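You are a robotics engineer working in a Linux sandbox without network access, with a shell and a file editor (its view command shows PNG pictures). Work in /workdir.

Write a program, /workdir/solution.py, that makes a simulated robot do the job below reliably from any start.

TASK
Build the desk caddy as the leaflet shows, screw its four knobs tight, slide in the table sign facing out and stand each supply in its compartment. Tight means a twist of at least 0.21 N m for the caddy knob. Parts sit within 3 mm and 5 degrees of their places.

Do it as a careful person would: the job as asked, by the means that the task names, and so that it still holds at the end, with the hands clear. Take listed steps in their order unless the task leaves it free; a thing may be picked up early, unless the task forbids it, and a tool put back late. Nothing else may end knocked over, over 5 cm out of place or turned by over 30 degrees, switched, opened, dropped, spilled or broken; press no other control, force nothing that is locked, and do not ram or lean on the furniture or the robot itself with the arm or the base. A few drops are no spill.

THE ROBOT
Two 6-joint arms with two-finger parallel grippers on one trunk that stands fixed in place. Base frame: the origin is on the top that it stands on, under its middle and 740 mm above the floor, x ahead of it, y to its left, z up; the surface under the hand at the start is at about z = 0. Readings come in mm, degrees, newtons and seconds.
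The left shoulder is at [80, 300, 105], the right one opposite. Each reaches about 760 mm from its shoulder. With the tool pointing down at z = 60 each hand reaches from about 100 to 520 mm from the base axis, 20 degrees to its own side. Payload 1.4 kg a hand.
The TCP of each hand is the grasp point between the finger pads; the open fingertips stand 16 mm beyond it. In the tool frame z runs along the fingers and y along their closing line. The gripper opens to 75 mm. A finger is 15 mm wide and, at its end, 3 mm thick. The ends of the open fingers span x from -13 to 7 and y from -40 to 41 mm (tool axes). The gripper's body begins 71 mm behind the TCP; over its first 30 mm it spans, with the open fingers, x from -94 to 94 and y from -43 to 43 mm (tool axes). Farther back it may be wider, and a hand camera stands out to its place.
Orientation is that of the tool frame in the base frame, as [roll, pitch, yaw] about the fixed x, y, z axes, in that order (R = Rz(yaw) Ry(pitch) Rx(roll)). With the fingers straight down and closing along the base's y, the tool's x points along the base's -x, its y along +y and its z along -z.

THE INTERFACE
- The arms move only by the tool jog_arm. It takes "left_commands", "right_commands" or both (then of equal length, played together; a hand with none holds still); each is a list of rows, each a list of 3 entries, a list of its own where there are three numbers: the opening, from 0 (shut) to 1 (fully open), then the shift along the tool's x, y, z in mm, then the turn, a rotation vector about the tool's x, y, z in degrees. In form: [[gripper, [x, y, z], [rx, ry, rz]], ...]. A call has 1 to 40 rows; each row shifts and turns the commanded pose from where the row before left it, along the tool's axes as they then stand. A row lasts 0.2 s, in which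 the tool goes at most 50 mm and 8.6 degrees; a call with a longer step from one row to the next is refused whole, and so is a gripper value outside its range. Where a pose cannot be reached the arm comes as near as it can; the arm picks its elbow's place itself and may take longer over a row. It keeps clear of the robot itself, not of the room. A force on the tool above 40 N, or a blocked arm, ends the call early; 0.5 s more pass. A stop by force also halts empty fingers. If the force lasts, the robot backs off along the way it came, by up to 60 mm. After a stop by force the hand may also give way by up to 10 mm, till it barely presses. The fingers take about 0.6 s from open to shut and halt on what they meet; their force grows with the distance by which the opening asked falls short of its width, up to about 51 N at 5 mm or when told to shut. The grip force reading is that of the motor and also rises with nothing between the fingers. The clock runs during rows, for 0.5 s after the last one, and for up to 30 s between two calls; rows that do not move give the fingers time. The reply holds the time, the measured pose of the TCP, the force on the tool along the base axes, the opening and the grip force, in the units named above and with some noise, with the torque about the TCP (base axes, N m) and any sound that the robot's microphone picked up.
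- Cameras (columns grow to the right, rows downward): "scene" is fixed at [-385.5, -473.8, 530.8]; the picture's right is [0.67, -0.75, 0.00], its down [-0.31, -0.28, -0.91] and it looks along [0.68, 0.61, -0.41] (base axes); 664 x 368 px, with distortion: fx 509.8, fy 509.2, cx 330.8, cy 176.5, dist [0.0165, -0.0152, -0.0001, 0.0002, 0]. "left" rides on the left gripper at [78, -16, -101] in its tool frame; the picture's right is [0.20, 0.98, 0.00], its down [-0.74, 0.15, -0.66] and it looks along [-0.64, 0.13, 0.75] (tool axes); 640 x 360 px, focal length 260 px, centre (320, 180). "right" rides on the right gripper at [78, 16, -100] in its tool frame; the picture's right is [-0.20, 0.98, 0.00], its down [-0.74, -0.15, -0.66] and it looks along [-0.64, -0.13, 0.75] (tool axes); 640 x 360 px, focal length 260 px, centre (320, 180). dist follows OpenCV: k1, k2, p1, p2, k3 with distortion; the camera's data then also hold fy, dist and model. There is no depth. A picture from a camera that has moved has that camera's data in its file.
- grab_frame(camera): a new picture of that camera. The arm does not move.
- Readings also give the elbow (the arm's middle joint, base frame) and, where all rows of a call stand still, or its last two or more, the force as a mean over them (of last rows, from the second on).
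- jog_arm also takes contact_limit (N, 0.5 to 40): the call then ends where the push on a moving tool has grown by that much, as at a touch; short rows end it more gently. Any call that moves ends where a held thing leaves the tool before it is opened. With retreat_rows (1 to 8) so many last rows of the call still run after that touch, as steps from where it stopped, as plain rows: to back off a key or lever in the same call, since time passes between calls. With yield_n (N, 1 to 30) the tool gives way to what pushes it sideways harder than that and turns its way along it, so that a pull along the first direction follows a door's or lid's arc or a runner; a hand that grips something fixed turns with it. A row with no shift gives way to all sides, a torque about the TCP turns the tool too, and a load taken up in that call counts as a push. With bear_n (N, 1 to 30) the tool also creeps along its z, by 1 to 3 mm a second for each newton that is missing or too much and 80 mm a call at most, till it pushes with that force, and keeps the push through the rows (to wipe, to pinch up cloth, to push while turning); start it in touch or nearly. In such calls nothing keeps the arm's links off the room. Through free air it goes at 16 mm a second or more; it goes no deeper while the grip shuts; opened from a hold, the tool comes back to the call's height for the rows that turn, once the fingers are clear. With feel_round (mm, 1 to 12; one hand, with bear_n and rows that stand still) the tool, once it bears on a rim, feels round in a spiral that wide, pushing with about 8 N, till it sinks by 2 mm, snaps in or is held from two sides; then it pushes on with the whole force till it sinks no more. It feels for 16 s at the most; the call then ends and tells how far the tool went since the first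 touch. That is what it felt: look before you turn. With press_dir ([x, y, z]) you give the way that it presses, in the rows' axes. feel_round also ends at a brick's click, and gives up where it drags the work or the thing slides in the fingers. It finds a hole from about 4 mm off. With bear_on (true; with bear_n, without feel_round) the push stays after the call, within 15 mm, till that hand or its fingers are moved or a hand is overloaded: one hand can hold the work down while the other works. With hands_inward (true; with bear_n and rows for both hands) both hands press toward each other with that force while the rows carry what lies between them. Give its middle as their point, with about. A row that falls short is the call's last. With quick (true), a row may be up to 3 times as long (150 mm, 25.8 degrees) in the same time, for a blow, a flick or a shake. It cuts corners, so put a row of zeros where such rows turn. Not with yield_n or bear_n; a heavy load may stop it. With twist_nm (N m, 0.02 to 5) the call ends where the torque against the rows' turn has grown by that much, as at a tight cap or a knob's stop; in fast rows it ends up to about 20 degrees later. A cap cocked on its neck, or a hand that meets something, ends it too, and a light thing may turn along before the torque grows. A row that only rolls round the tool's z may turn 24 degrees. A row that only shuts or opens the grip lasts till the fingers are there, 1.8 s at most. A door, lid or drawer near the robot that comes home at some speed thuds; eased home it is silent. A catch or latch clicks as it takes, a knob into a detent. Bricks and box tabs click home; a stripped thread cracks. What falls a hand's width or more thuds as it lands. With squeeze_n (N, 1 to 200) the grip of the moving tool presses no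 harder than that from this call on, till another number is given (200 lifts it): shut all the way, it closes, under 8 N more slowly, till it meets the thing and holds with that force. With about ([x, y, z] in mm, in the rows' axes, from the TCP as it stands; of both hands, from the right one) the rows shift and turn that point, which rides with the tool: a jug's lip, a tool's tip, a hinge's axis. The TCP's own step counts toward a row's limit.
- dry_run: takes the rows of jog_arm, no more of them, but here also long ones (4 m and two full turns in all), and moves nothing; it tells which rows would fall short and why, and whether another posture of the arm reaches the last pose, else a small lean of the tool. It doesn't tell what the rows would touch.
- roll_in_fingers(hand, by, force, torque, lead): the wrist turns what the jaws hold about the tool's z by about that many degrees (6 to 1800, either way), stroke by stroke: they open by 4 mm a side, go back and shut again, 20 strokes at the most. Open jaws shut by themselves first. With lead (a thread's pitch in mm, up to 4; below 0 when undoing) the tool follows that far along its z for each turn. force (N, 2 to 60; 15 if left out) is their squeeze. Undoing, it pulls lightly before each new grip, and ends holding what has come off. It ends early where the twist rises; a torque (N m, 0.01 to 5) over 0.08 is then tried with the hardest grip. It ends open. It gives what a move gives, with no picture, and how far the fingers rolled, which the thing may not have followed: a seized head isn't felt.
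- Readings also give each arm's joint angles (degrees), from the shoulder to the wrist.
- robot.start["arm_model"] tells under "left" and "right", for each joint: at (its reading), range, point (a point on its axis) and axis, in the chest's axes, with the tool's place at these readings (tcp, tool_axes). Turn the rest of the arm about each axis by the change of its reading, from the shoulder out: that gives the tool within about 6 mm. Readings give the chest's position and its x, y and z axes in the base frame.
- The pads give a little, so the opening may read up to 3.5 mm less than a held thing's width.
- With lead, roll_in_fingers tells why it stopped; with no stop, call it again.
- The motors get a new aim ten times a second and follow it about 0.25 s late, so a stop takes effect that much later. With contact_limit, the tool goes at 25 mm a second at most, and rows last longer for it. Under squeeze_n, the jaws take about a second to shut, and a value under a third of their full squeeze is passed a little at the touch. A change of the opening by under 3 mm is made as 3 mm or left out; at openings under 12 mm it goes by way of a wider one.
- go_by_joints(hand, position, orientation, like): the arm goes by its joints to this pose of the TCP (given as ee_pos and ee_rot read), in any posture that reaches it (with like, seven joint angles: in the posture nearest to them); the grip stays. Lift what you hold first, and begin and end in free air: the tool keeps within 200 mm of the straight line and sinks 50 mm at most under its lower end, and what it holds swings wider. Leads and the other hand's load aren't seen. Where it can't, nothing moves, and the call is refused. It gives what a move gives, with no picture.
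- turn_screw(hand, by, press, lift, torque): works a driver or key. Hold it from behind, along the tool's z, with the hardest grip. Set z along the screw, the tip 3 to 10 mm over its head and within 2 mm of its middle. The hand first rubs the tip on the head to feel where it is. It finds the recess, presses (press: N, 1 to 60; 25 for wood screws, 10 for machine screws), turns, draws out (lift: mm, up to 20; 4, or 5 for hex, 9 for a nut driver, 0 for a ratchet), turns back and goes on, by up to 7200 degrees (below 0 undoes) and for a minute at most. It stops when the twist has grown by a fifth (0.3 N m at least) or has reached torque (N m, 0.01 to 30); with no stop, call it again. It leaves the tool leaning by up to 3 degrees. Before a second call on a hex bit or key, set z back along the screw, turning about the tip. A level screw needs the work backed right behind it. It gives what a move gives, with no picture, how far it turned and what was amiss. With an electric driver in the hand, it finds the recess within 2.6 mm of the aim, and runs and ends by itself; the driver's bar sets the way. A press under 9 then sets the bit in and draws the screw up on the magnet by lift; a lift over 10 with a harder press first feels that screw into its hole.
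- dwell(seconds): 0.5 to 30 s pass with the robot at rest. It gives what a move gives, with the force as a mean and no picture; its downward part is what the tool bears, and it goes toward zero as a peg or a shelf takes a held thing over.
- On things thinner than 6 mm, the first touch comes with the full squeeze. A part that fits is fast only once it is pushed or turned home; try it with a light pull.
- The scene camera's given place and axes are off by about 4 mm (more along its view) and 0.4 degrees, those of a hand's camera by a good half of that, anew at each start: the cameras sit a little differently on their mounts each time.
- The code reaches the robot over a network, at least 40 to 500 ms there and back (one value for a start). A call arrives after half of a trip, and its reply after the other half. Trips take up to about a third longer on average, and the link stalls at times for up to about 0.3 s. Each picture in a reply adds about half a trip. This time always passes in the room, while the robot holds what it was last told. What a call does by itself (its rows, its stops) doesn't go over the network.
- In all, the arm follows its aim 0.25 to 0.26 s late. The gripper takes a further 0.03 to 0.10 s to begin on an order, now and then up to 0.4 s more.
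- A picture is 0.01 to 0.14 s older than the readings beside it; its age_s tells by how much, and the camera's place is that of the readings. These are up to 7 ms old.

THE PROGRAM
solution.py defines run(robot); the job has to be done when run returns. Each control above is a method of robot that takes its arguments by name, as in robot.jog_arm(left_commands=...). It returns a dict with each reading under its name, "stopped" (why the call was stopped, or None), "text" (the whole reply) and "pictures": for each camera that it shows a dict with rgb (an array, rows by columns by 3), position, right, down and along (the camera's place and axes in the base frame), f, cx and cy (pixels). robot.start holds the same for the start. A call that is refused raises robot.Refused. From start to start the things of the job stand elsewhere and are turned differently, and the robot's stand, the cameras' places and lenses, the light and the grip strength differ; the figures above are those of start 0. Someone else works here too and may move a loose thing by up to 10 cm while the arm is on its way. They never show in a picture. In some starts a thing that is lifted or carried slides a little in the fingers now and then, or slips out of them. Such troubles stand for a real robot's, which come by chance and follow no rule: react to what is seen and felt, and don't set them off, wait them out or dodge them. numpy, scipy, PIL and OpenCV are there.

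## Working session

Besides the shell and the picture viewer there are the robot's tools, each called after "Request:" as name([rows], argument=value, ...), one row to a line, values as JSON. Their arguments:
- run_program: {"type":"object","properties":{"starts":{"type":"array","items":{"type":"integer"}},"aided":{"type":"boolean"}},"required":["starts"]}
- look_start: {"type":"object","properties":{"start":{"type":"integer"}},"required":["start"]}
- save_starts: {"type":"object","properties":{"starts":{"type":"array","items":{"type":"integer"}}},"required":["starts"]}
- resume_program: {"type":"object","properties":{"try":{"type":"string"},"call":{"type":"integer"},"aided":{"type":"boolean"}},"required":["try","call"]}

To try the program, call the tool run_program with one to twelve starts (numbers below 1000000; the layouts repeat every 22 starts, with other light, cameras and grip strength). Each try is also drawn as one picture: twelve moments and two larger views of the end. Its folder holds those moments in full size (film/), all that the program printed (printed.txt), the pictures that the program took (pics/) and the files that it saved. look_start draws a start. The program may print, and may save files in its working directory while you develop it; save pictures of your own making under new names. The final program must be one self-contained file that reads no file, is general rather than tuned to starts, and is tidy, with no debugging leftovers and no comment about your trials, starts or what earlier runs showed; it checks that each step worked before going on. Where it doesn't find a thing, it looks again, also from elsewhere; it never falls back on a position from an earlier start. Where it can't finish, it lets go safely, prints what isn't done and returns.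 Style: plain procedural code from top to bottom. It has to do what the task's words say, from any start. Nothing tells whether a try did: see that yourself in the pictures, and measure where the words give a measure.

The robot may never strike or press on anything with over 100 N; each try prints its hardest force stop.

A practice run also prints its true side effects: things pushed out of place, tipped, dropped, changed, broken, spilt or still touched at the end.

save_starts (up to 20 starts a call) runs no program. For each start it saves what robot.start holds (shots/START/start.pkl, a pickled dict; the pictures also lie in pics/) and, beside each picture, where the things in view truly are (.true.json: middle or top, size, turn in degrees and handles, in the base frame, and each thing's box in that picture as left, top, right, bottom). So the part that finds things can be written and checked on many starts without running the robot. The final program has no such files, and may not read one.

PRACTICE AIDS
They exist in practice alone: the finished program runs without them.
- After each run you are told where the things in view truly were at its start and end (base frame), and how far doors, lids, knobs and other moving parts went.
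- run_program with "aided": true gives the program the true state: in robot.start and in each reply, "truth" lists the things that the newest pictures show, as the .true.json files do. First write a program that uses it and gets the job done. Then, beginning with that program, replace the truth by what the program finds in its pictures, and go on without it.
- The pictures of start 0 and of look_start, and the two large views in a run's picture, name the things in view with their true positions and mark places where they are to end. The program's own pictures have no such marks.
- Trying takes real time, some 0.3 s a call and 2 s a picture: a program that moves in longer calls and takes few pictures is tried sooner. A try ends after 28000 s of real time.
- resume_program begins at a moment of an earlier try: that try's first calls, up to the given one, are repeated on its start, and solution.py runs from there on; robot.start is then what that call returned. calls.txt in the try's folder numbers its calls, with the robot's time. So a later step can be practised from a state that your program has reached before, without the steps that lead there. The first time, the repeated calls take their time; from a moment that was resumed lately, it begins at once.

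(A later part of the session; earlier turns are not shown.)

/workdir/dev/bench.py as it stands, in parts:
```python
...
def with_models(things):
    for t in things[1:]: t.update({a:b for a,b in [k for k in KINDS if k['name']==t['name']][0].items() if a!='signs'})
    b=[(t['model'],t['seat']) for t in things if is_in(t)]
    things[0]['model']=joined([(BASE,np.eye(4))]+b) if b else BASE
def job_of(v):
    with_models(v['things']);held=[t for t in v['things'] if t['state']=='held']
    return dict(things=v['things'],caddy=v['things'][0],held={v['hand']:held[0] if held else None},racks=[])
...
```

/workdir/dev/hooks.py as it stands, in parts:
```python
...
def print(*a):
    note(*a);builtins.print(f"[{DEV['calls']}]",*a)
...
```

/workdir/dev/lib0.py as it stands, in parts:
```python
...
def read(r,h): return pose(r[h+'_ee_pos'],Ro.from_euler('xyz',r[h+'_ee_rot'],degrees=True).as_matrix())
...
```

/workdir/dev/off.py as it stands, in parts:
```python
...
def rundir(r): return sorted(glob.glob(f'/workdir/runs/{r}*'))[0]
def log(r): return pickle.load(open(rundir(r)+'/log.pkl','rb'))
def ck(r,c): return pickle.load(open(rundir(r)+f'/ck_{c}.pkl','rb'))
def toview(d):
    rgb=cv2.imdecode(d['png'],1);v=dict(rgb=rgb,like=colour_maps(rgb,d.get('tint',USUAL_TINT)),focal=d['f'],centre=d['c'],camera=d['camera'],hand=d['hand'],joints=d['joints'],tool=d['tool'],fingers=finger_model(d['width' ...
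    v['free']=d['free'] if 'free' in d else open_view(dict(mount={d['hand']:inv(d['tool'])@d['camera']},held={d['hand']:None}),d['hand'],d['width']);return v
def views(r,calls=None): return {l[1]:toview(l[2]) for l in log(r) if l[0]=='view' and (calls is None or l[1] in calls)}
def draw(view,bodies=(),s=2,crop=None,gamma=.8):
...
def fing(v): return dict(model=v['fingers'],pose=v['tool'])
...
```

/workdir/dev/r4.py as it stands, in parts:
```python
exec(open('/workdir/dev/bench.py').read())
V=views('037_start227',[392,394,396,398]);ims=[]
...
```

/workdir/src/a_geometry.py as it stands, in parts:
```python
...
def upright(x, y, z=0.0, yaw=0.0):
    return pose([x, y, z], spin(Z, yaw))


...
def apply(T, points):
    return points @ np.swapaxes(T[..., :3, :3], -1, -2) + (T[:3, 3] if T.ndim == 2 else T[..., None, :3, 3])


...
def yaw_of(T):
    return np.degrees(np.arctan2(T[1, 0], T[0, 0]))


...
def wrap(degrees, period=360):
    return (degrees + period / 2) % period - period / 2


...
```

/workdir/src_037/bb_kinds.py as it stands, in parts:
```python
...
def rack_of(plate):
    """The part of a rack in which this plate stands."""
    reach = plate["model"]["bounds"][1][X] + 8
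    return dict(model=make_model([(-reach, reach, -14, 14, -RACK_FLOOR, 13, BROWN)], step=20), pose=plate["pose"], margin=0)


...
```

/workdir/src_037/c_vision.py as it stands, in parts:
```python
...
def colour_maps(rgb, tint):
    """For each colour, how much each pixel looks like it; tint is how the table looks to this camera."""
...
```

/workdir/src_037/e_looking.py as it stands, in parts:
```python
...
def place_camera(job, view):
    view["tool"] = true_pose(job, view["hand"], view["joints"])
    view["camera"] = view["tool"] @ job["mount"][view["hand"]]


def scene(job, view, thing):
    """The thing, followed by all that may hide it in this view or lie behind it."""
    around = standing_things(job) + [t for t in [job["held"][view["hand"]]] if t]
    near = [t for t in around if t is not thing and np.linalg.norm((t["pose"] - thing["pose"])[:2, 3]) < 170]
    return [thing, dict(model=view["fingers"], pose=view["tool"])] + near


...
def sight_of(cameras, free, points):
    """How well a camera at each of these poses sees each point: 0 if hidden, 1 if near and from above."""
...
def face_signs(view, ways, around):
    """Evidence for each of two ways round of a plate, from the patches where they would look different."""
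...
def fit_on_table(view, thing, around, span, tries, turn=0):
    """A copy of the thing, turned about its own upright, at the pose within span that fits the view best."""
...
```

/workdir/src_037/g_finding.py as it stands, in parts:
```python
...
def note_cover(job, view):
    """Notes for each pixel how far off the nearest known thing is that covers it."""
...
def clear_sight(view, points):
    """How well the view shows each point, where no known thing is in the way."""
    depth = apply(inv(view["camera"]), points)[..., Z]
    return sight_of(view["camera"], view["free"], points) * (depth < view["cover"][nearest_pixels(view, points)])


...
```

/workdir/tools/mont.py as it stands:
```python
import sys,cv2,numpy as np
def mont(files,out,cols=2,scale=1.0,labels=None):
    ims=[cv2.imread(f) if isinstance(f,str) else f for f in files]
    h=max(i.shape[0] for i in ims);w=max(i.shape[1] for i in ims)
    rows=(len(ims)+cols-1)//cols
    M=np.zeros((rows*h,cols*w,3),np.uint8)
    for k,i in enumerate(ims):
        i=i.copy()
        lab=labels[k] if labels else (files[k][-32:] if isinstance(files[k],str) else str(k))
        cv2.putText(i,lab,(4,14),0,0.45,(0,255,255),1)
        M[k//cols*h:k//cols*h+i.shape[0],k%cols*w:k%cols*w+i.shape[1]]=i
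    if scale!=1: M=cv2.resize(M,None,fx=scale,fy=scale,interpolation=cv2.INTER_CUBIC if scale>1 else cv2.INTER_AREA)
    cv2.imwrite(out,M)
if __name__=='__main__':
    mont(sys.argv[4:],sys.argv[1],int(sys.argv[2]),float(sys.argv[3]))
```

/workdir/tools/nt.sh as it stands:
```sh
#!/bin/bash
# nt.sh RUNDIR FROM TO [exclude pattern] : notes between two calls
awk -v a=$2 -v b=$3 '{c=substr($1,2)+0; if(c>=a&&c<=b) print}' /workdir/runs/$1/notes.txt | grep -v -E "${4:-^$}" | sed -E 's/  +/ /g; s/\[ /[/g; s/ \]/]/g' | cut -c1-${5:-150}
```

View /workdir/v/v2.png

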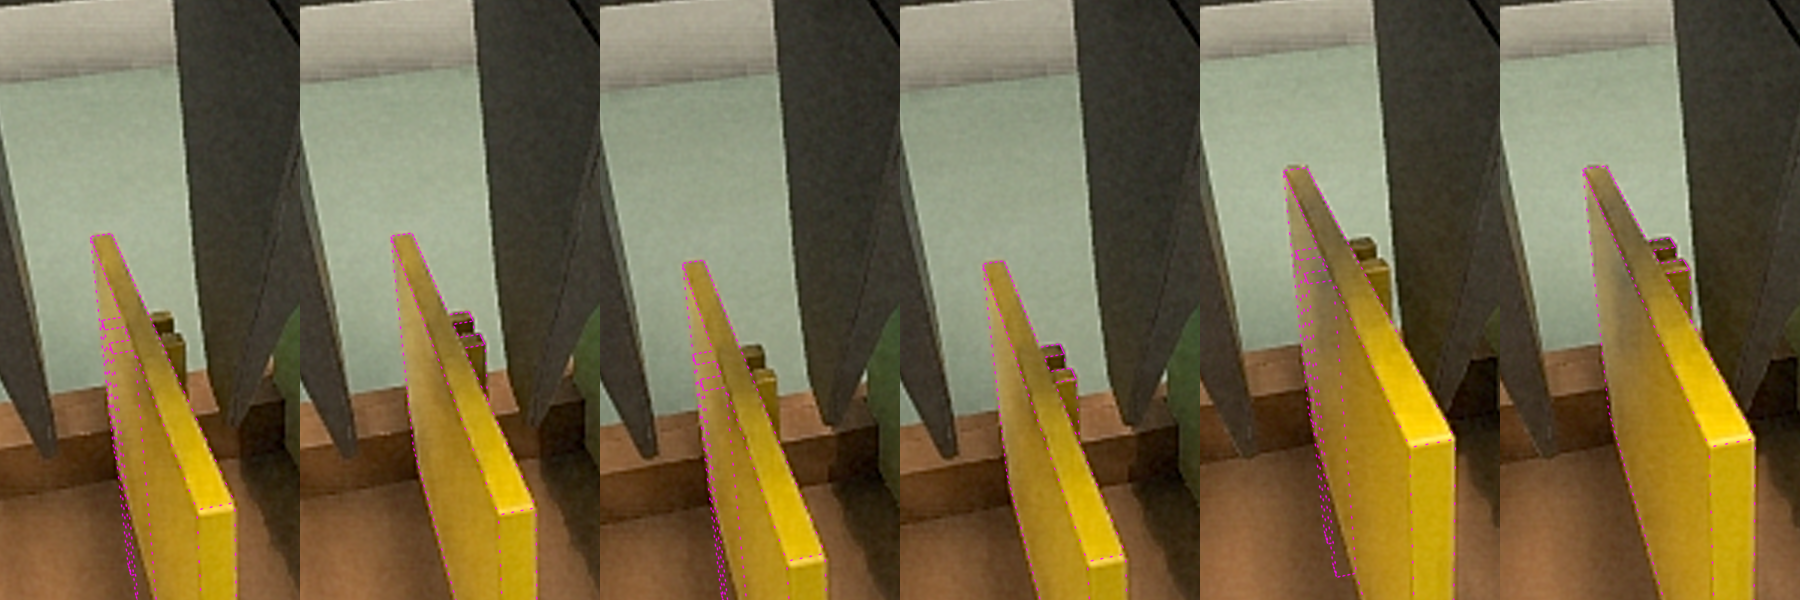

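```bash
cd /workdir && cat > dev/r3.py <<'EOF'
exec(open('/workdir/dev/bench.py').read())
# r3.py RUN calls [scale]: pictures with the things drawn as believed before the fit
r=sys.argv[1];V=views(r,[int(c) for c in sys.argv[2].split(',')]);ims=[];s=float(sys.argv[3]) if len(sys.argv)>3 else 1
for c,v in V.items():
    job=job_of(v);t=job['held'][v['hand']]
    for B in ([],([t] if t else [])+[fing(v)]+[u for u in job['things'] if u['state']=='loose' and np.linalg.norm((u['pose']-v['tool'])[:2,3])<130]): im=draw(v,B,s=s);cv2.putText(im,f'{c}',(5,20),0,.6,(0,255,255),2);ims.append(im)
cv2.imwrite('/workdir/v/v2.png',np.vstack([np.hstack(ims[i:i+2]) for i in range(0,len(ims),2)]))
EOF
python3 dev/r3.py 037_start240 1318,1322,1329 1.2 && python3 - <<'EOF'
exec(open('/workdir/dev/off.py').read())
L=log('037_start240')
for l in L:
    if l[0]=='call' and 1316<l[1]<1323 and l[2]=='jog_arm': r=l[4];print(l[1],l[2],r['right_ee_pos'],r['right_ee_rot'],r['right_wrist_force'],r['right_gripper_width'],r['right_finger_force'])
EOF
```

```text
1317 jog_arm [141.5, -287.2, 63.5] [167.1, -26.9, -83.8] [1.4, -0.6, 1.7] 23.6 0.1
1319 jog_arm [144.3, -287.4, 63.4] [168.1, -27.6, -83.8] [1.1, 1.8, 1.9] 3.3 12.5
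1320 jog_arm [147.3, -282.8, 75.4] [170.1, -18.4, -86.2] [-0.9, 2.3, -4.0] 3.0 10.6
1321 jog_arm [145.9, -280.9, 91.4] [168.4, -7.3, -88.6] [0.3, 1.3, -2.5] 1.9 53.0
```

View /workdir/v/v2.png

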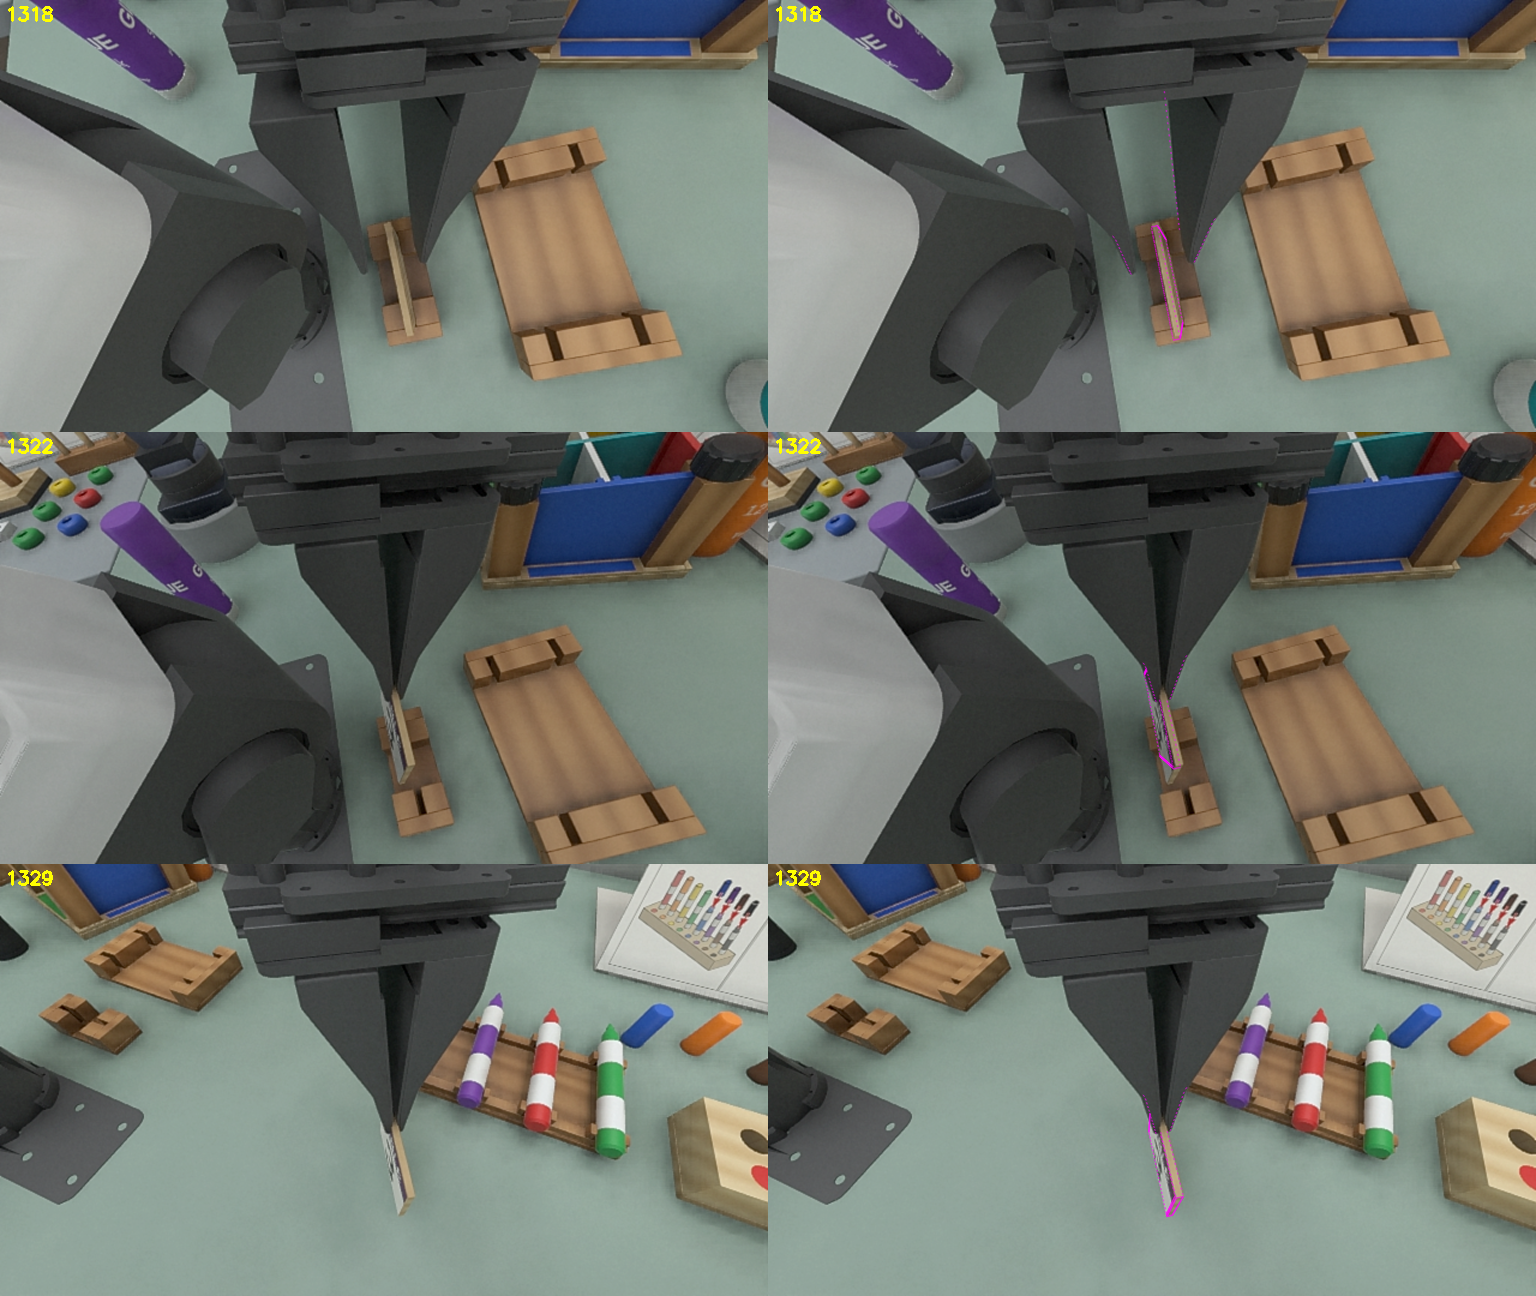

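```bash
cd /workdir && cat dev/r4.py; sed -n 1,30p dev/bench.py; grep -n "def fit" -A42 src/c_vision.py | sed -n 1,75p; sed -n 55,104p src/b_models.py
```

```text
exec(open('/workdir/dev/bench.py').read())
V=views('037_start227',[392,394,396,398]);ims=[]
for c,v in V.items():
    job=job_of(v);t=th(v,'yellow wall');around=scene(job,v,t)[1:]+[rack_of(t)]
    W=[fit_on_table(v,t,around,6,1,a) for a in (0,180)];print(c,face_signs(v,W,around),[(w['share'],w['match']) for w in W],offset(W[0]['pose'],W[1]['pose']))
    if c>392: ims+=[draw(v,[w],s=3,crop=(325,170,50,100)) for w in W]
cv2.imwrite('/workdir/v/v2.png',np.hstack(ims[:6]))
exec(open('/workdir/dev/off.py').read())
import time,collections,os
note=lambda *a:None
def with_models(things):
    for t in things[1:]: t.update({a:b for a,b in [k for k in KINDS if k['name']==t['name']][0].items() if a!='signs'})
    b=[(t['model'],t['seat']) for t in things if is_in(t)]
    things[0]['model']=joined([(BASE,np.eye(4))]+b) if b else BASE
def job_of(v):
    with_models(v['things']);held=[t for t in v['things'] if t['state']=='held']
    return dict(things=v['things'],caddy=v['things'][0],held={v['hand']:held[0] if held else None},racks=[])
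if __name__=='__main__' and sys.argv[0].endswith('bench.py'):
  S=collections.defaultdict(list);t0=time.time()
  for r in sys.argv[2:]:
    n=collections.Counter()
    for l in log(r):
        if l[0]!='view' or 'pose' not in l[2]['things'][1]: continue
        d=l[2];held=[t for t in d['things'] if t['state']=='held'];near=[t for t in d['things'] if t['state']=='loose' and np.linalg.norm((t['pose']-d['tool'])[:2,3])<(130 if t['name']=='caddy' else 30) and d['tool'][2,3]<200]
        todo=[t for t in held+near if (n.update([(t['name'],t['state'])]) or True) and n[t['name'],t['state']]%(1 if t['name']=='knob' else 12 if t['name']=='caddy' else 4)==0]
        if not todo: continue
        v=toview(d);job=job_of(v)
        for t in todo:
            if t['state']=='held':
                got=[];note=lambda *a:got.append(a);locate_in_hand(job,v,t);S[t['name']+' held'].append((max(got[0][2:4]),r,l[1]))
            else:
                got=[];note=lambda *a:got.append(a);locate(job,v,t,12);S[t['name']].append((got[-1][2],r,l[1]))
  pickle.dump(S,open(sys.argv[1],'wb'))
  for k,s in sorted(S.items()):
    x=np.array([a[0] for a in s]);print(k.ljust(20),len(x),'mean',x.mean().round(2),'low',[(round(float(a),2),r[4:],c) for a,r,c in sorted(s)[:3]])
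  print(time.time()-t0)
156:def fit(view, bodies, leeway, expected=None, stages=ROUGH_TO_FINE):
157-    """Moves the first body till its edges lie on those in the picture; returns the share that does.
158-
159-    leeway tells how far the body may be from the expected pose, along and about its own axes.
160-    """
161-    body, pull, share = bodies[0], np.diag(1.0 / np.square(leeway)), 0.0
162-    expected = body["pose"] if expected is None else expected
163-    for match, reach in stages:
164-        edges = visible_edges(view, bodies)
165-        points, normals = edges["points"], edges["normals"]
166-        if len(points) < 8:
167-            return 0.0
168-        pixels = project(view, apply(body["pose"], points))
169-        shift, clarity = match(view, pixels, edges, reach)
170-        goal = pixels + shift[:, None] * normals
171-        for cut in (2.0, 1.0, 0.6, 0.6):
172-            T = inv(view["camera"]) @ body["pose"]
173-            local = apply(T, points)
174-            misfit = ((goal - view["focal"] * local[:, :2] / local[:, 2:] - view["centre"]) * normals).sum(1)
175-            slope = np.c_[normals, -(normals * local[:, :2]).sum(1) / local[:, 2]] * view["focal"] / local[:, 2:] @ T[:3, :3]
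176-            slope = np.c_[slope, np.radians(np.cross(points, slope))]
177-            weight = clarity * np.maximum(0, 1 - (misfit / (cut * reach)) ** 2) ** 2 / (0.4 * reach) ** 2
178-            step = np.linalg.solve(slope.T @ (slope * weight[:, None]) + pull,
179-                                   slope.T @ (weight * misfit) - pull @ offset(expected, body["pose"]))
180-            body["pose"] = nudge(body["pose"], step)
181-        outline = edges["sides"][:, 0] != edges["sides"][:, 1]
182-        share = ((clarity > 0.2) & (np.abs(misfit) < 0.8))[outline].sum() / max(outline.sum(), 8)
183-    return share
184-
185-
186-def outline_scores(view, bodies, poses, blur=3):
187-    """For each of these poses of the first body, how well the colours change across its outline."""
188-    edges = visible_edges(view, bodies)
189-    chosen = np.flatnonzero(edges["sides"][:, 0] != edges["sides"][:, 1])
190-    chosen = chosen[::1 + len(chosen) // 150]
191-    scores = np.zeros(len(poses))
192-    if len(chosen) < 8:
193-        return scores
194-    pixels = project(view, apply(poses, edges["points"][chosen]))
195-    normals, sides = edges["normals"][chosen], edges["sides"][chosen]
196-    for colour in set(np.unique(sides)) - {OTHER}:
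197-        image = cv2.GaussianBlur(view["like"][max(colour, TABLE)].astype(np.float32), (0, 0), blur)
198-        for side, sign in ((0, -1), (1, 1)):
        for lo, hi, colour in zip(apply(T, model["low"]), apply(T, model["high"]), model["colours"]):
            boxes.append([*np.c_[lo, hi].ravel().round(3), colour])
        for x, y, radius, z0, z1, colour in model["cylinders"]:
            cylinders.append([*apply(T, np.array([x, y, 0]))[:2], radius, z0 + T[2, 3], z1 + T[2, 3], colour])
    return make_model(boxes, cylinders, step=3.0)


def finger_model(width):
    """Both fingers at this opening and the gripper's body, in the tool frame."""
    tip, knee, shoulder = (7.06, 2.08, 13.37), (7.96, 6.43, -14.79), (9.02, 21.45, -53.51)
    end, far_knee, far_top = (2.97, 0, 17.01), (-9.22, 0, 10.79), (-44.91, 0, -40.53)
    lower = [tip, knee, end, far_knee, (7.06, 0, 13.4), (7.96, 0, -14.8), (-27, 0, -14.8), (-27, 3, -14.8)]
    upper = [knee, shoulder, far_top, (7.96, 0, -14.8), (-27, 0, -14.8), (14, 0, -68), (14, 26, -66), (-50, 0, -68)]
    hulls, lines = [], []
    for s in (1, -1):
        flip, shift = np.array([1, s, 1]), np.array([0, s * width / 2, 0])
        hulls += [np.array(corners) * flip + shift for corners in (lower, upper)]
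        lines += list(np.array([(tip, knee), (knee, shoulder), (far_knee, far_top)]) * flip + shift)
    hulls.append([(x, y, z) for x in (-60, 12) for y in (-36, 36) for z in (-110, -70)])
    return make_model(hulls=hulls, lines=lines)


STUD, FLOOR, POCKET_FLOOR, RIM, STUD_TOP = 54.0, 10.0, 6.6, 72.0, 80.0
CORNERS = [(-STUD, -STUD), (STUD, -STUD), (STUD, STUD), (-STUD, STUD)]
BASE = make_model(
    [(-70, 70, -70, 70, 0, POCKET_FLOOR, WOOD)]
    + [b + (POCKET_FLOOR, FLOOR, WOOD) for b in ((-70, 70, -41.5, 41.5), (-41.5, 41.5, -70, 70), (-70, 70, 66.5, 70),
                                                 (-70, 70, -70, -66.5), (66.5, 70, -70, 70), (-70, -66.5, -70, 70))]
    + [(-36, 36, -68.2, -58, FLOOR, FLOOR + 0.1, RED), (58, 68.2, -36, 36, FLOOR, FLOOR + 0.1, YELLOW),
       (-36, 36, 58, 68.2, FLOOR, FLOOR + 0.1, GREEN), (-68.2, -58, -36, 36, FLOOR, FLOOR + 0.1, BLUE)],
    [(x, y, radius, z0, z1, OTHER) for x, y in CORNERS for radius, z0, z1 in ((2.7, POCKET_FLOOR, 72), (2.9, 72, 79.6))],
    step=3.0)
POST = make_model([(-12, 6, -12, 6, 0, 66, BROWN), (-12, 12, -12, -3, 0, 66, BROWN), (-12, -3, -12, 12, 0, 66, BROWN),
                   (3, 12, 3, 12, 0, 66, BROWN)], [(0, 0, 3.4, 66, 66.1, OTHER)], step=2.0)
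SOLID_POST = make_model([(-12, 12, -12, 12, 0, 66, BROWN)])
WALL = {colour: make_model([(-47.5, 47.5, -2.5, 2.5, 0, 62, colour)] + mirrored([(2.5, 6.3, 2.5, 6.3, 0, 62, colour)]))
        for colour in (YELLOW, GREEN, BLUE)}
WALL[RED] = make_model([(-47.5, 47.5, -2.5, 2.5, 0, 62, RED), (-28.1, 28.1, -8.4, -2.5, 24, 28, RED)] + mirrored(
    [(2.5, 6.3, 2.5, 6.3, 0, 62, RED), (24.5, 28.1, -8.4, -2.5, 28, 62, RED), (20.6, 24.5, -8.4, -6.4, 28, 62, RED)]))
LOWER = make_model([(-51, 51, -2, 2, 0, 30, WHITE)] + mirrored([(2.5, 51, -2, 2, 30, 60, WHITE)]))
UPPER = make_model([(-51, 51, -2, 2, 30, 60, TEAL)] + mirrored([(2.5, 51, -2, 2, 0, 30, TEAL)]))
SIGN = make_model([(-24, 24, -1.4, 1.5, 0, 50, WOOD), (-23, 23, -1.5, -1.4, 1, 37, WHITE), (-23, 23, -1.5, -1.4, 37, 49, BLACK)], step=2.0)
KNOB = make_model(cylinders=[(0, 0, 13.8, 0, 11, BLACK), (0, 0, 11.5, 11, 14.3, BLACK)], step=2.0)
CRAYONS = make_model(cylinders=[(0, 0, 20.2, 0, 84, ORANGE), (0, 0, 20.5, 84, 102, ORANGE)])
STICK = make_model(cylinders=[(0, 0, 14.6, 0, 12.5, WHITE), (0, 0, 15, 12.5, 110, PURPLE)])
PENCILS = make_model(cylinders=[(0, 0, 17.2, 0, 94, BLACK), (0, 0, 17.5, 94, 112, BLACK)])
BOTTLE = make_model(cylinders=[(0, 0, 19, 0, 15.7, WHITE), (0, 0, 19, 15.7, 67.5, TEAL), (0, 0, 19, 67.5, 90.4, WHITE),
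                               (0, 0, 9, 90.4, 100.6, WHITE), (0, 0, 10.5, 100.6, 110.4, TEAL), (0, 0, 3, 110.4, 130, TEAL)])
```

```bash
cd /workdir && cat > dev/f1.py <<'EOF'
exec(open('/workdir/dev/bench.py').read())
R=[];t0=time.time()
for r in sys.argv[2:]:
    L=log(r);cks=sorted(int(f.split('_')[-1][:-4]) for f in glob.glob(rundir(r)+'/ck_*.pkl'))
    if not cks: continue
    j0=ck(r,cks[0]);with_models(j0['things']);true={}
    VV=[(l[1],l[2]) for l in L if l[0]=='view']
    for c,d in VV:
        for t in d['things']:
            if t['name'].split()[-1] in('wall','sign') and t['state']=='loose' and c>cks[0] and np.linalg.norm((t['pose']-d['tool'])[:2,3])<40 and d['tool'][2,3]<120: true[t['name']]=yaw_of(t['pose'])
    if '227' in r: true['yellow wall']+=180
    def feat(v,job,t,span,tag,c):
        around=scene(job,v,t)[1:]+[rack_of(t)];s=1 if abs(wrap(yaw_of(t['pose'])-true[t['name']]))<90 else -1
        W=[fit_on_table(v,t,around,span,1,a) for a in (0,180)]
        if max(w['share'] for w in W)<.4: return
        a=face_signs(v,W,around);k=int(W[1]['share']+W[1]['match']>W[0]['share']+W[0]['match']);w=W[k];f=dict(w,pose=w['pose']@upright(0,0,0,180))
        b=face_signs(v,[f,w] if k else [w,f],around)
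        R.append((r,c,t['name'],tag,np.linalg.norm((v['camera']-t['pose'])[:3,3]),s*(a[0]-a[1]),s*(b[0]-b[1]),s*(W[0]['share']-W[1]['share']),s*(W[0]['match']-W[1]['match'])))
    SV=[(c,toview(d)) for c,d in VV if 6<c<=cks[0] and d['width']<5 and d['hand'] in j0['hands']]
    for c,v in SV: place_camera(j0,v);note_cover(j0,v);v['like']=colour_maps(v['rgb'],j0['tint'][v['hand']])
    for t in j0['things']:
        if t['name'] not in true: continue
        corners,marks=apply(t['pose'],np.array(t['model']['bounds'])),apply(t['pose'],t['marks'])
        sights=np.array([sight_of(v['camera'],v['free'],corners).min()*(clear_sight(v,marks)>0).mean() for c,v in SV])
        for n in np.argsort(-sights)[:min(6,(sights>.06).sum())]: feat(SV[n][1],j0,t,12,'far',SV[n][0])
    for c,d in VV:
        for t in d['things']:
            if t['name'] in true and t['state']=='loose' and c>cks[0] and np.linalg.norm((t['pose']-d['tool'])[:2,3])<60 and d['tool'][2,3]<170:
                v=toview(d);feat(v,job_of(v),t,6,'near',c)
    print(r,len(R),time.time()-t0,flush=True)
pickle.dump(R,open(sys.argv[1],'wb'))
EOF
(python3 dev/f1.py v/f1a.pkl 032_start110 032_start111 032_start113 032_start116 037_start227 035_start0 > /tmp/f1a.txt 2>&1 &) ; python3 dev/f1.py v/f1b.pkl 032_start120 032_start123 037_start221 037_start238 037_start240 2>&1 | tail -8; sleep 20; tail -8 /tmp/f1a.txt
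```

```text
032_start120 59 13.01779317855835
032_start123 114 25.519946575164795
037_start221 176 39.50096583366394
037_start238 233 50.83126521110535
037_start240 303 64.58964037895203
032_start110 59 12.149839162826538
032_start111 106 22.51457929611206
032_start113 158 35.62355947494507
037_start227 198 45.35194945335388
```

```bash
cd /workdir && tools/nt.sh 037_start238 1085 1112 'signs' 200; tools/nt.sh 037_start240 1138 1156 'signs|lag' 200; grep -h " pull " runs/03[2-7]_*/notes.txt | sed -E 's/  +/ /g; s/\[ /[/g' | awk '{printf "%s %s %s %s | ", $4,$5,$6,$7; if(NR%4==0)print ""}'
```

```text
[1085 1775s] reach miss [-2.58 -3.53 -14.86 0.08 -1.02 -0.2]
[1086 1778s] lag [-0.1 -0.02 0.06 0.34 -0.13 -0.23] [1.31 0.23 -0.44]
[1087 1778s] locate knob 0.94 0.94 [0.48 0.3 -0.07 -0.1 -0.63 -0.]
[1087 1778s] reach miss [1.44 -0.24 -0.5 -0.38 0.9 -0.14]
[1088 1780s] settle [-0.04 -0.44 0.33 -0.17 -0.1 0.29]
[1089 1780s] locate knob 0.95 0.97 [-0.02 -0. -0.28 0.34 -0.45 -0.]
[1089 1780s] at grasp [-0.24 -0.37 0.05 0.04 0.42 0.29]
[1090 1782s] width 26.3 27.6
[1093 1785s] in hand knob 0.9 0.92 [-0.01 0.2 0.18 0.12 1.07 -0.] [-0.01 0.2 0.18 0.12 1.07 -0.]
[1096 1790s] locate caddy 0.78 0.64 [-4.31 0.93 1.92 -0.01 0.24 -1.98]
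[1096 1790s] in hand knob 0.81 0.64 [-0.01 0.07 -0.11 0.09 0.07 0.] [-0.02 0.27 0.08 0.21 1.14 0.]
[1096 1790s] CHECKPOINT over the seat knob
[1098 1794s] lag [0.02 0. -0.09 0.01 0.12 -0.01] [0.33 0.42 0.33]
[1099 1794s] locate caddy 0.74 0.66 [0.5 0.77 -0.28 0.21 -0.16 0.13]
[1099 1794s] in hand knob 0.81 0.67 [-0.05 -0.02 -0.06 0.26 0.16 0.] [-0.06 0.22 0.07 0.43 1.27 0.]
[1099 1794s] line up miss [0.19 0.23 -0.05 0.12 -0.12 -0.16]
[1100 1796s] lower 2.0 [0.73 0.86 4.93 0.27 -0.28 -0.26] [0.3, 1.6, 4.8]
[1101 1798s] jiggle [0.53 0.45 5. 0.31 -0.39 0.03]
[1102 1802s] turn 100 False 0.11 [0.3, 2.0, 3.3] 26.3 24.34
[1103 1804s] lower 17.0 [0.19 1.11 13.31 -0. 0.2 -100.17] [-0.1, -1.3, -7.0]
[1104 1804s] pull [0.24 16.9 0.23 8.27]
[1104 1804s] Trouble: the knob's thread has not caught
[1105 1806s] CHECKPOINT before knob
[1105 1806s] direct knob 0.47
[1105 1806s] choice build left knob 0.47 0.8 [54. -54.] -120.0
[1108 1810s] locate caddy 0.13 0.09 [4.24 -8.96 -2.12 0.32 -0.5 15.71]
[1108 1810s] locate caddy 0.34 0.72 [-1.36 -63.05 7.53 -1.71 -3.12 62.]
[1108 1810s] Trouble: the caddy is not where it was
[1109 1813s] CHECKPOINT before knob
[1138 1699s] locate caddy 0.9 0.83 [-1.29 -0.22 -0.65 -0.16 0.48 0.09]
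[1138 1699s] in hand knob 0.57 0.55 [0.48 0.06 -0.47 -0.13 0.16 -0.] [1.24 -0.88 0.48 -0.3 0.86 -0.]
[1138 1699s] CHECKPOINT over the seat knob
[1141 1702s] locate caddy 0.9 0.86 [-0.66 -0.86 -0.1 0.04 0.02 -0.31]
[1141 1702s] in hand knob 0.9 0.88 [-0.24 -0.16 0.13 0.5 -0.37 0.] [0.77 -1.07 0.85 0.26 0.4 0.]
[1141 1702s] line up miss [1.18 -0.14 -0.55 0.13 0.07 0.17]
[1143 1705s] locate caddy 0.9 0.85 [0.02 0.04 0.07 0.01 0.09 0.04]
[1143 1705s] in hand knob 0.9 0.9 [-0.03 -0.1 0.11 0.25 -0.25 0.] [0.75 -1.04 0.97 0.08 0.44 0.]
[1143 1705s] line up miss [-0.34 0.22 1.44 -0.09 0.06 0.02]
[1144 1706s] lower 2.0 [-0.54 -0.81 5.54 -0.32 0.08 0.02] [2.1, 2.0, 6.0]
[1145 1709s] jiggle [-0.54 -0.89 5.62 -0.54 0.09 0.32]
[1146 1713s] turn 100 False 0.11 [4.7, 2.4, 5.4] 26.2 25.93
[1147 1714s] lower 17.0 [0.34 3.18 16.93 -0.57 -0.58 -99.76] [-1.5, -0.4, -3.3]
[1148 1714s] pull [0.82 17.41 0.82 17.41]
[1148 1714s] Trouble: the knob's thread has not caught
[1149 1716s] CHECKPOINT before knob
[1149 1716s] direct knob 0.58
[1149 1716s] choice build right knob 0.58 0.85 [-54. -54.] 60.0
[1152 1720s] locate caddy 0.92 0.85 [0.52 1.06 0.02 0.29 -0.38 0.45]
[1152 1720s] in hand knob 0.81 0.81 [0.41 0.15 0.32 -1.32 0.34 -0.01] [1.18 -0.84 1.22 -1.37 0.91 -0.01]
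[1152 1720s] CHECKPOINT over the seat knob
[1155 1724s] locate caddy 0.89 0.85 [-0.66 -1.08 -0.47 0.21 0.02 -0.39]
[1155 1724s] in hand knob 0.81 0.77 [0.34 0.24 0.33 -1.16 0.42 -0.02] [1.11 -0.7 1.28 -1.34 1.12 -0.01]
[1155 1724s] line up miss [2.19 0.72 0.2 -0.13 0.27 0.46]
[0.78 4.87 0.78 4.87] | [0.76 3.87 0.76 3.87] | [0.71 3.35 0.71 3.36] | [0.77 5.27 0.77 5.27] | 
[0.9 5.98 0.9 5.98] | [0.89 5.74 0.89 5.74] | [0.82 5.89 0.82 5.91] | [0.83 4.1 0.82 4.09] | 
[0.82 4.24 0.82 4.23] | [0.63 10.27 0.63 10.27] | [0.73 5.04 0.72 5.04] | [0.77 5.52 0.76 5.53] | 
[0.8 6.69 0.79 6.69] | [0.78 5.46 0.78 5.46] | [0.69 14.07 0.69 14.07] | [0.83 4.88 0.82 4.88] | 
[0.48 5.81 0.8 5.79] | [0.83 5.4 0.84 5.39] | [0.81 5.9 0.81 5.9 | [0.81 6.09 0.81 6.09] | 
[0.26 5.71 0.41 6.6 | [0.24 16.9 0.23 8.27] | [0.88 5.63 0.88 5.63] | [0.69 5.92 0.69 5.93] | 
[0.89 6.15 0.89 6.15] | [0.82 17.41 0.82 17.41] | [0.84 5.98 0.84 5.98] | 
```

```bash
cd /workdir && python3 dev/r3.py 037_start238 1099,1104 1.2; cat /tmp/f1a.txt | tail -3; python3 - <<'EOF'
import pickle,numpy as np,os
R=pickle.load(open('/workdir/v/f1b.pkl','rb'))+(pickle.load(open('/workdir/v/f1a.pkl','rb')) if os.path.exists('/workdir/v/f1a.pkl') else [])
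np.set_printoptions(precision=2,suppress=True,linewidth=190)
for grp,f in (('plain',lambda n:n.split()[0] in('yellow','green','blue')),('red',lambda n:n=='red wall'),('sign',lambda n:'sign' in n)):
  for tag in ('far','near'):
    X=np.array([r[4:] for r in R if f(r[2]) and r[3]==tag])
    print(grp,tag,len(X),'dist',np.median(X[:,0]).round())
    for k,n in enumerate(['old','same','share','match']): print('    ',n,np.percentile(X[:,k+1],[0,3,10,30,50,90]),'wrong',(X[:,k+1]<0).mean().round(2))
EOF
```

```text
032_start111 106 22.51457929611206
032_start113 158 35.62355947494507
037_start227 198 45.35194945335388
plain far 156 dist 374.0
     old [-6.39 -0.66 -0.06  0.21  0.48  2.04] wrong 0.12
     same [-0.76 -0.29 -0.02  0.16  0.47  1.84] wrong 0.12
     share [-0.2  -0.07  0.03  0.08  0.12  0.23] wrong 0.04
     match [-0.23 -0.03  0.02  0.06  0.09  0.23] wrong 0.07
plain near 182 dist 186.0
     old [-6.96 -3.89 -1.39  1.31  3.55  6.93] wrong 0.16
     same [-1.8  -0.28  0.37  2.19  3.87  6.47] wrong 0.05
     share [-0.24 -0.14  0.    0.1   0.15  0.28] wrong 0.1
     match [-0.18 -0.13  0.01  0.07  0.11  0.23] wrong 0.08
red far 52 dist 357.0
     old [-0.32  0.04  0.43  1.94  2.87  8.21] wrong 0.02
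     same [-0.22 -0.1   0.19  1.43  2.75  7.38] wrong 0.06
     share [0.07 0.12 0.17 0.24 0.33 0.43] wrong 0.0
     match [0.08 0.11 0.18 0.26 0.34 0.45] wrong 0.0
red near 70 dist 191.0
     old [ 3.53  4.6   7.14  9.2  11.28 17.86] wrong 0.0
     same [ 3.51  5.33  6.44 11.91 13.91 16.45] wrong 0.0
     share [0.07 0.21 0.31 0.34 0.4  0.49] wrong 0.0
     match [0.1  0.23 0.29 0.35 0.38 0.46] wrong 0.0
sign far 24 dist 356.0
     old [-2.81 -1.    1.2   6.7  13.46 32.03] wrong 0.08
     same [-0.94 -0.29  0.23 11.64 16.89 33.18] wrong 0.04
     share [-0.48 -0.35 -0.04  0.02  0.06  0.45] wrong 0.25
     match [-0.51 -0.44  0.08  0.28  0.6   0.73] wrong 0.08
sign near 17 dist 199.0
     old [ 1.28  1.42  2.14  4.82  9.52 24.78] wrong 0.0
     same [ 2.78  2.82  4.01  9.24 11.62 25.12] wrong 0.0
     share [-0.07 -0.06 -0.02  0.03  0.05  0.18] wrong 0.18
     match [0.05 0.09 0.13 0.18 0.32 0.49] wrong 0.0
```

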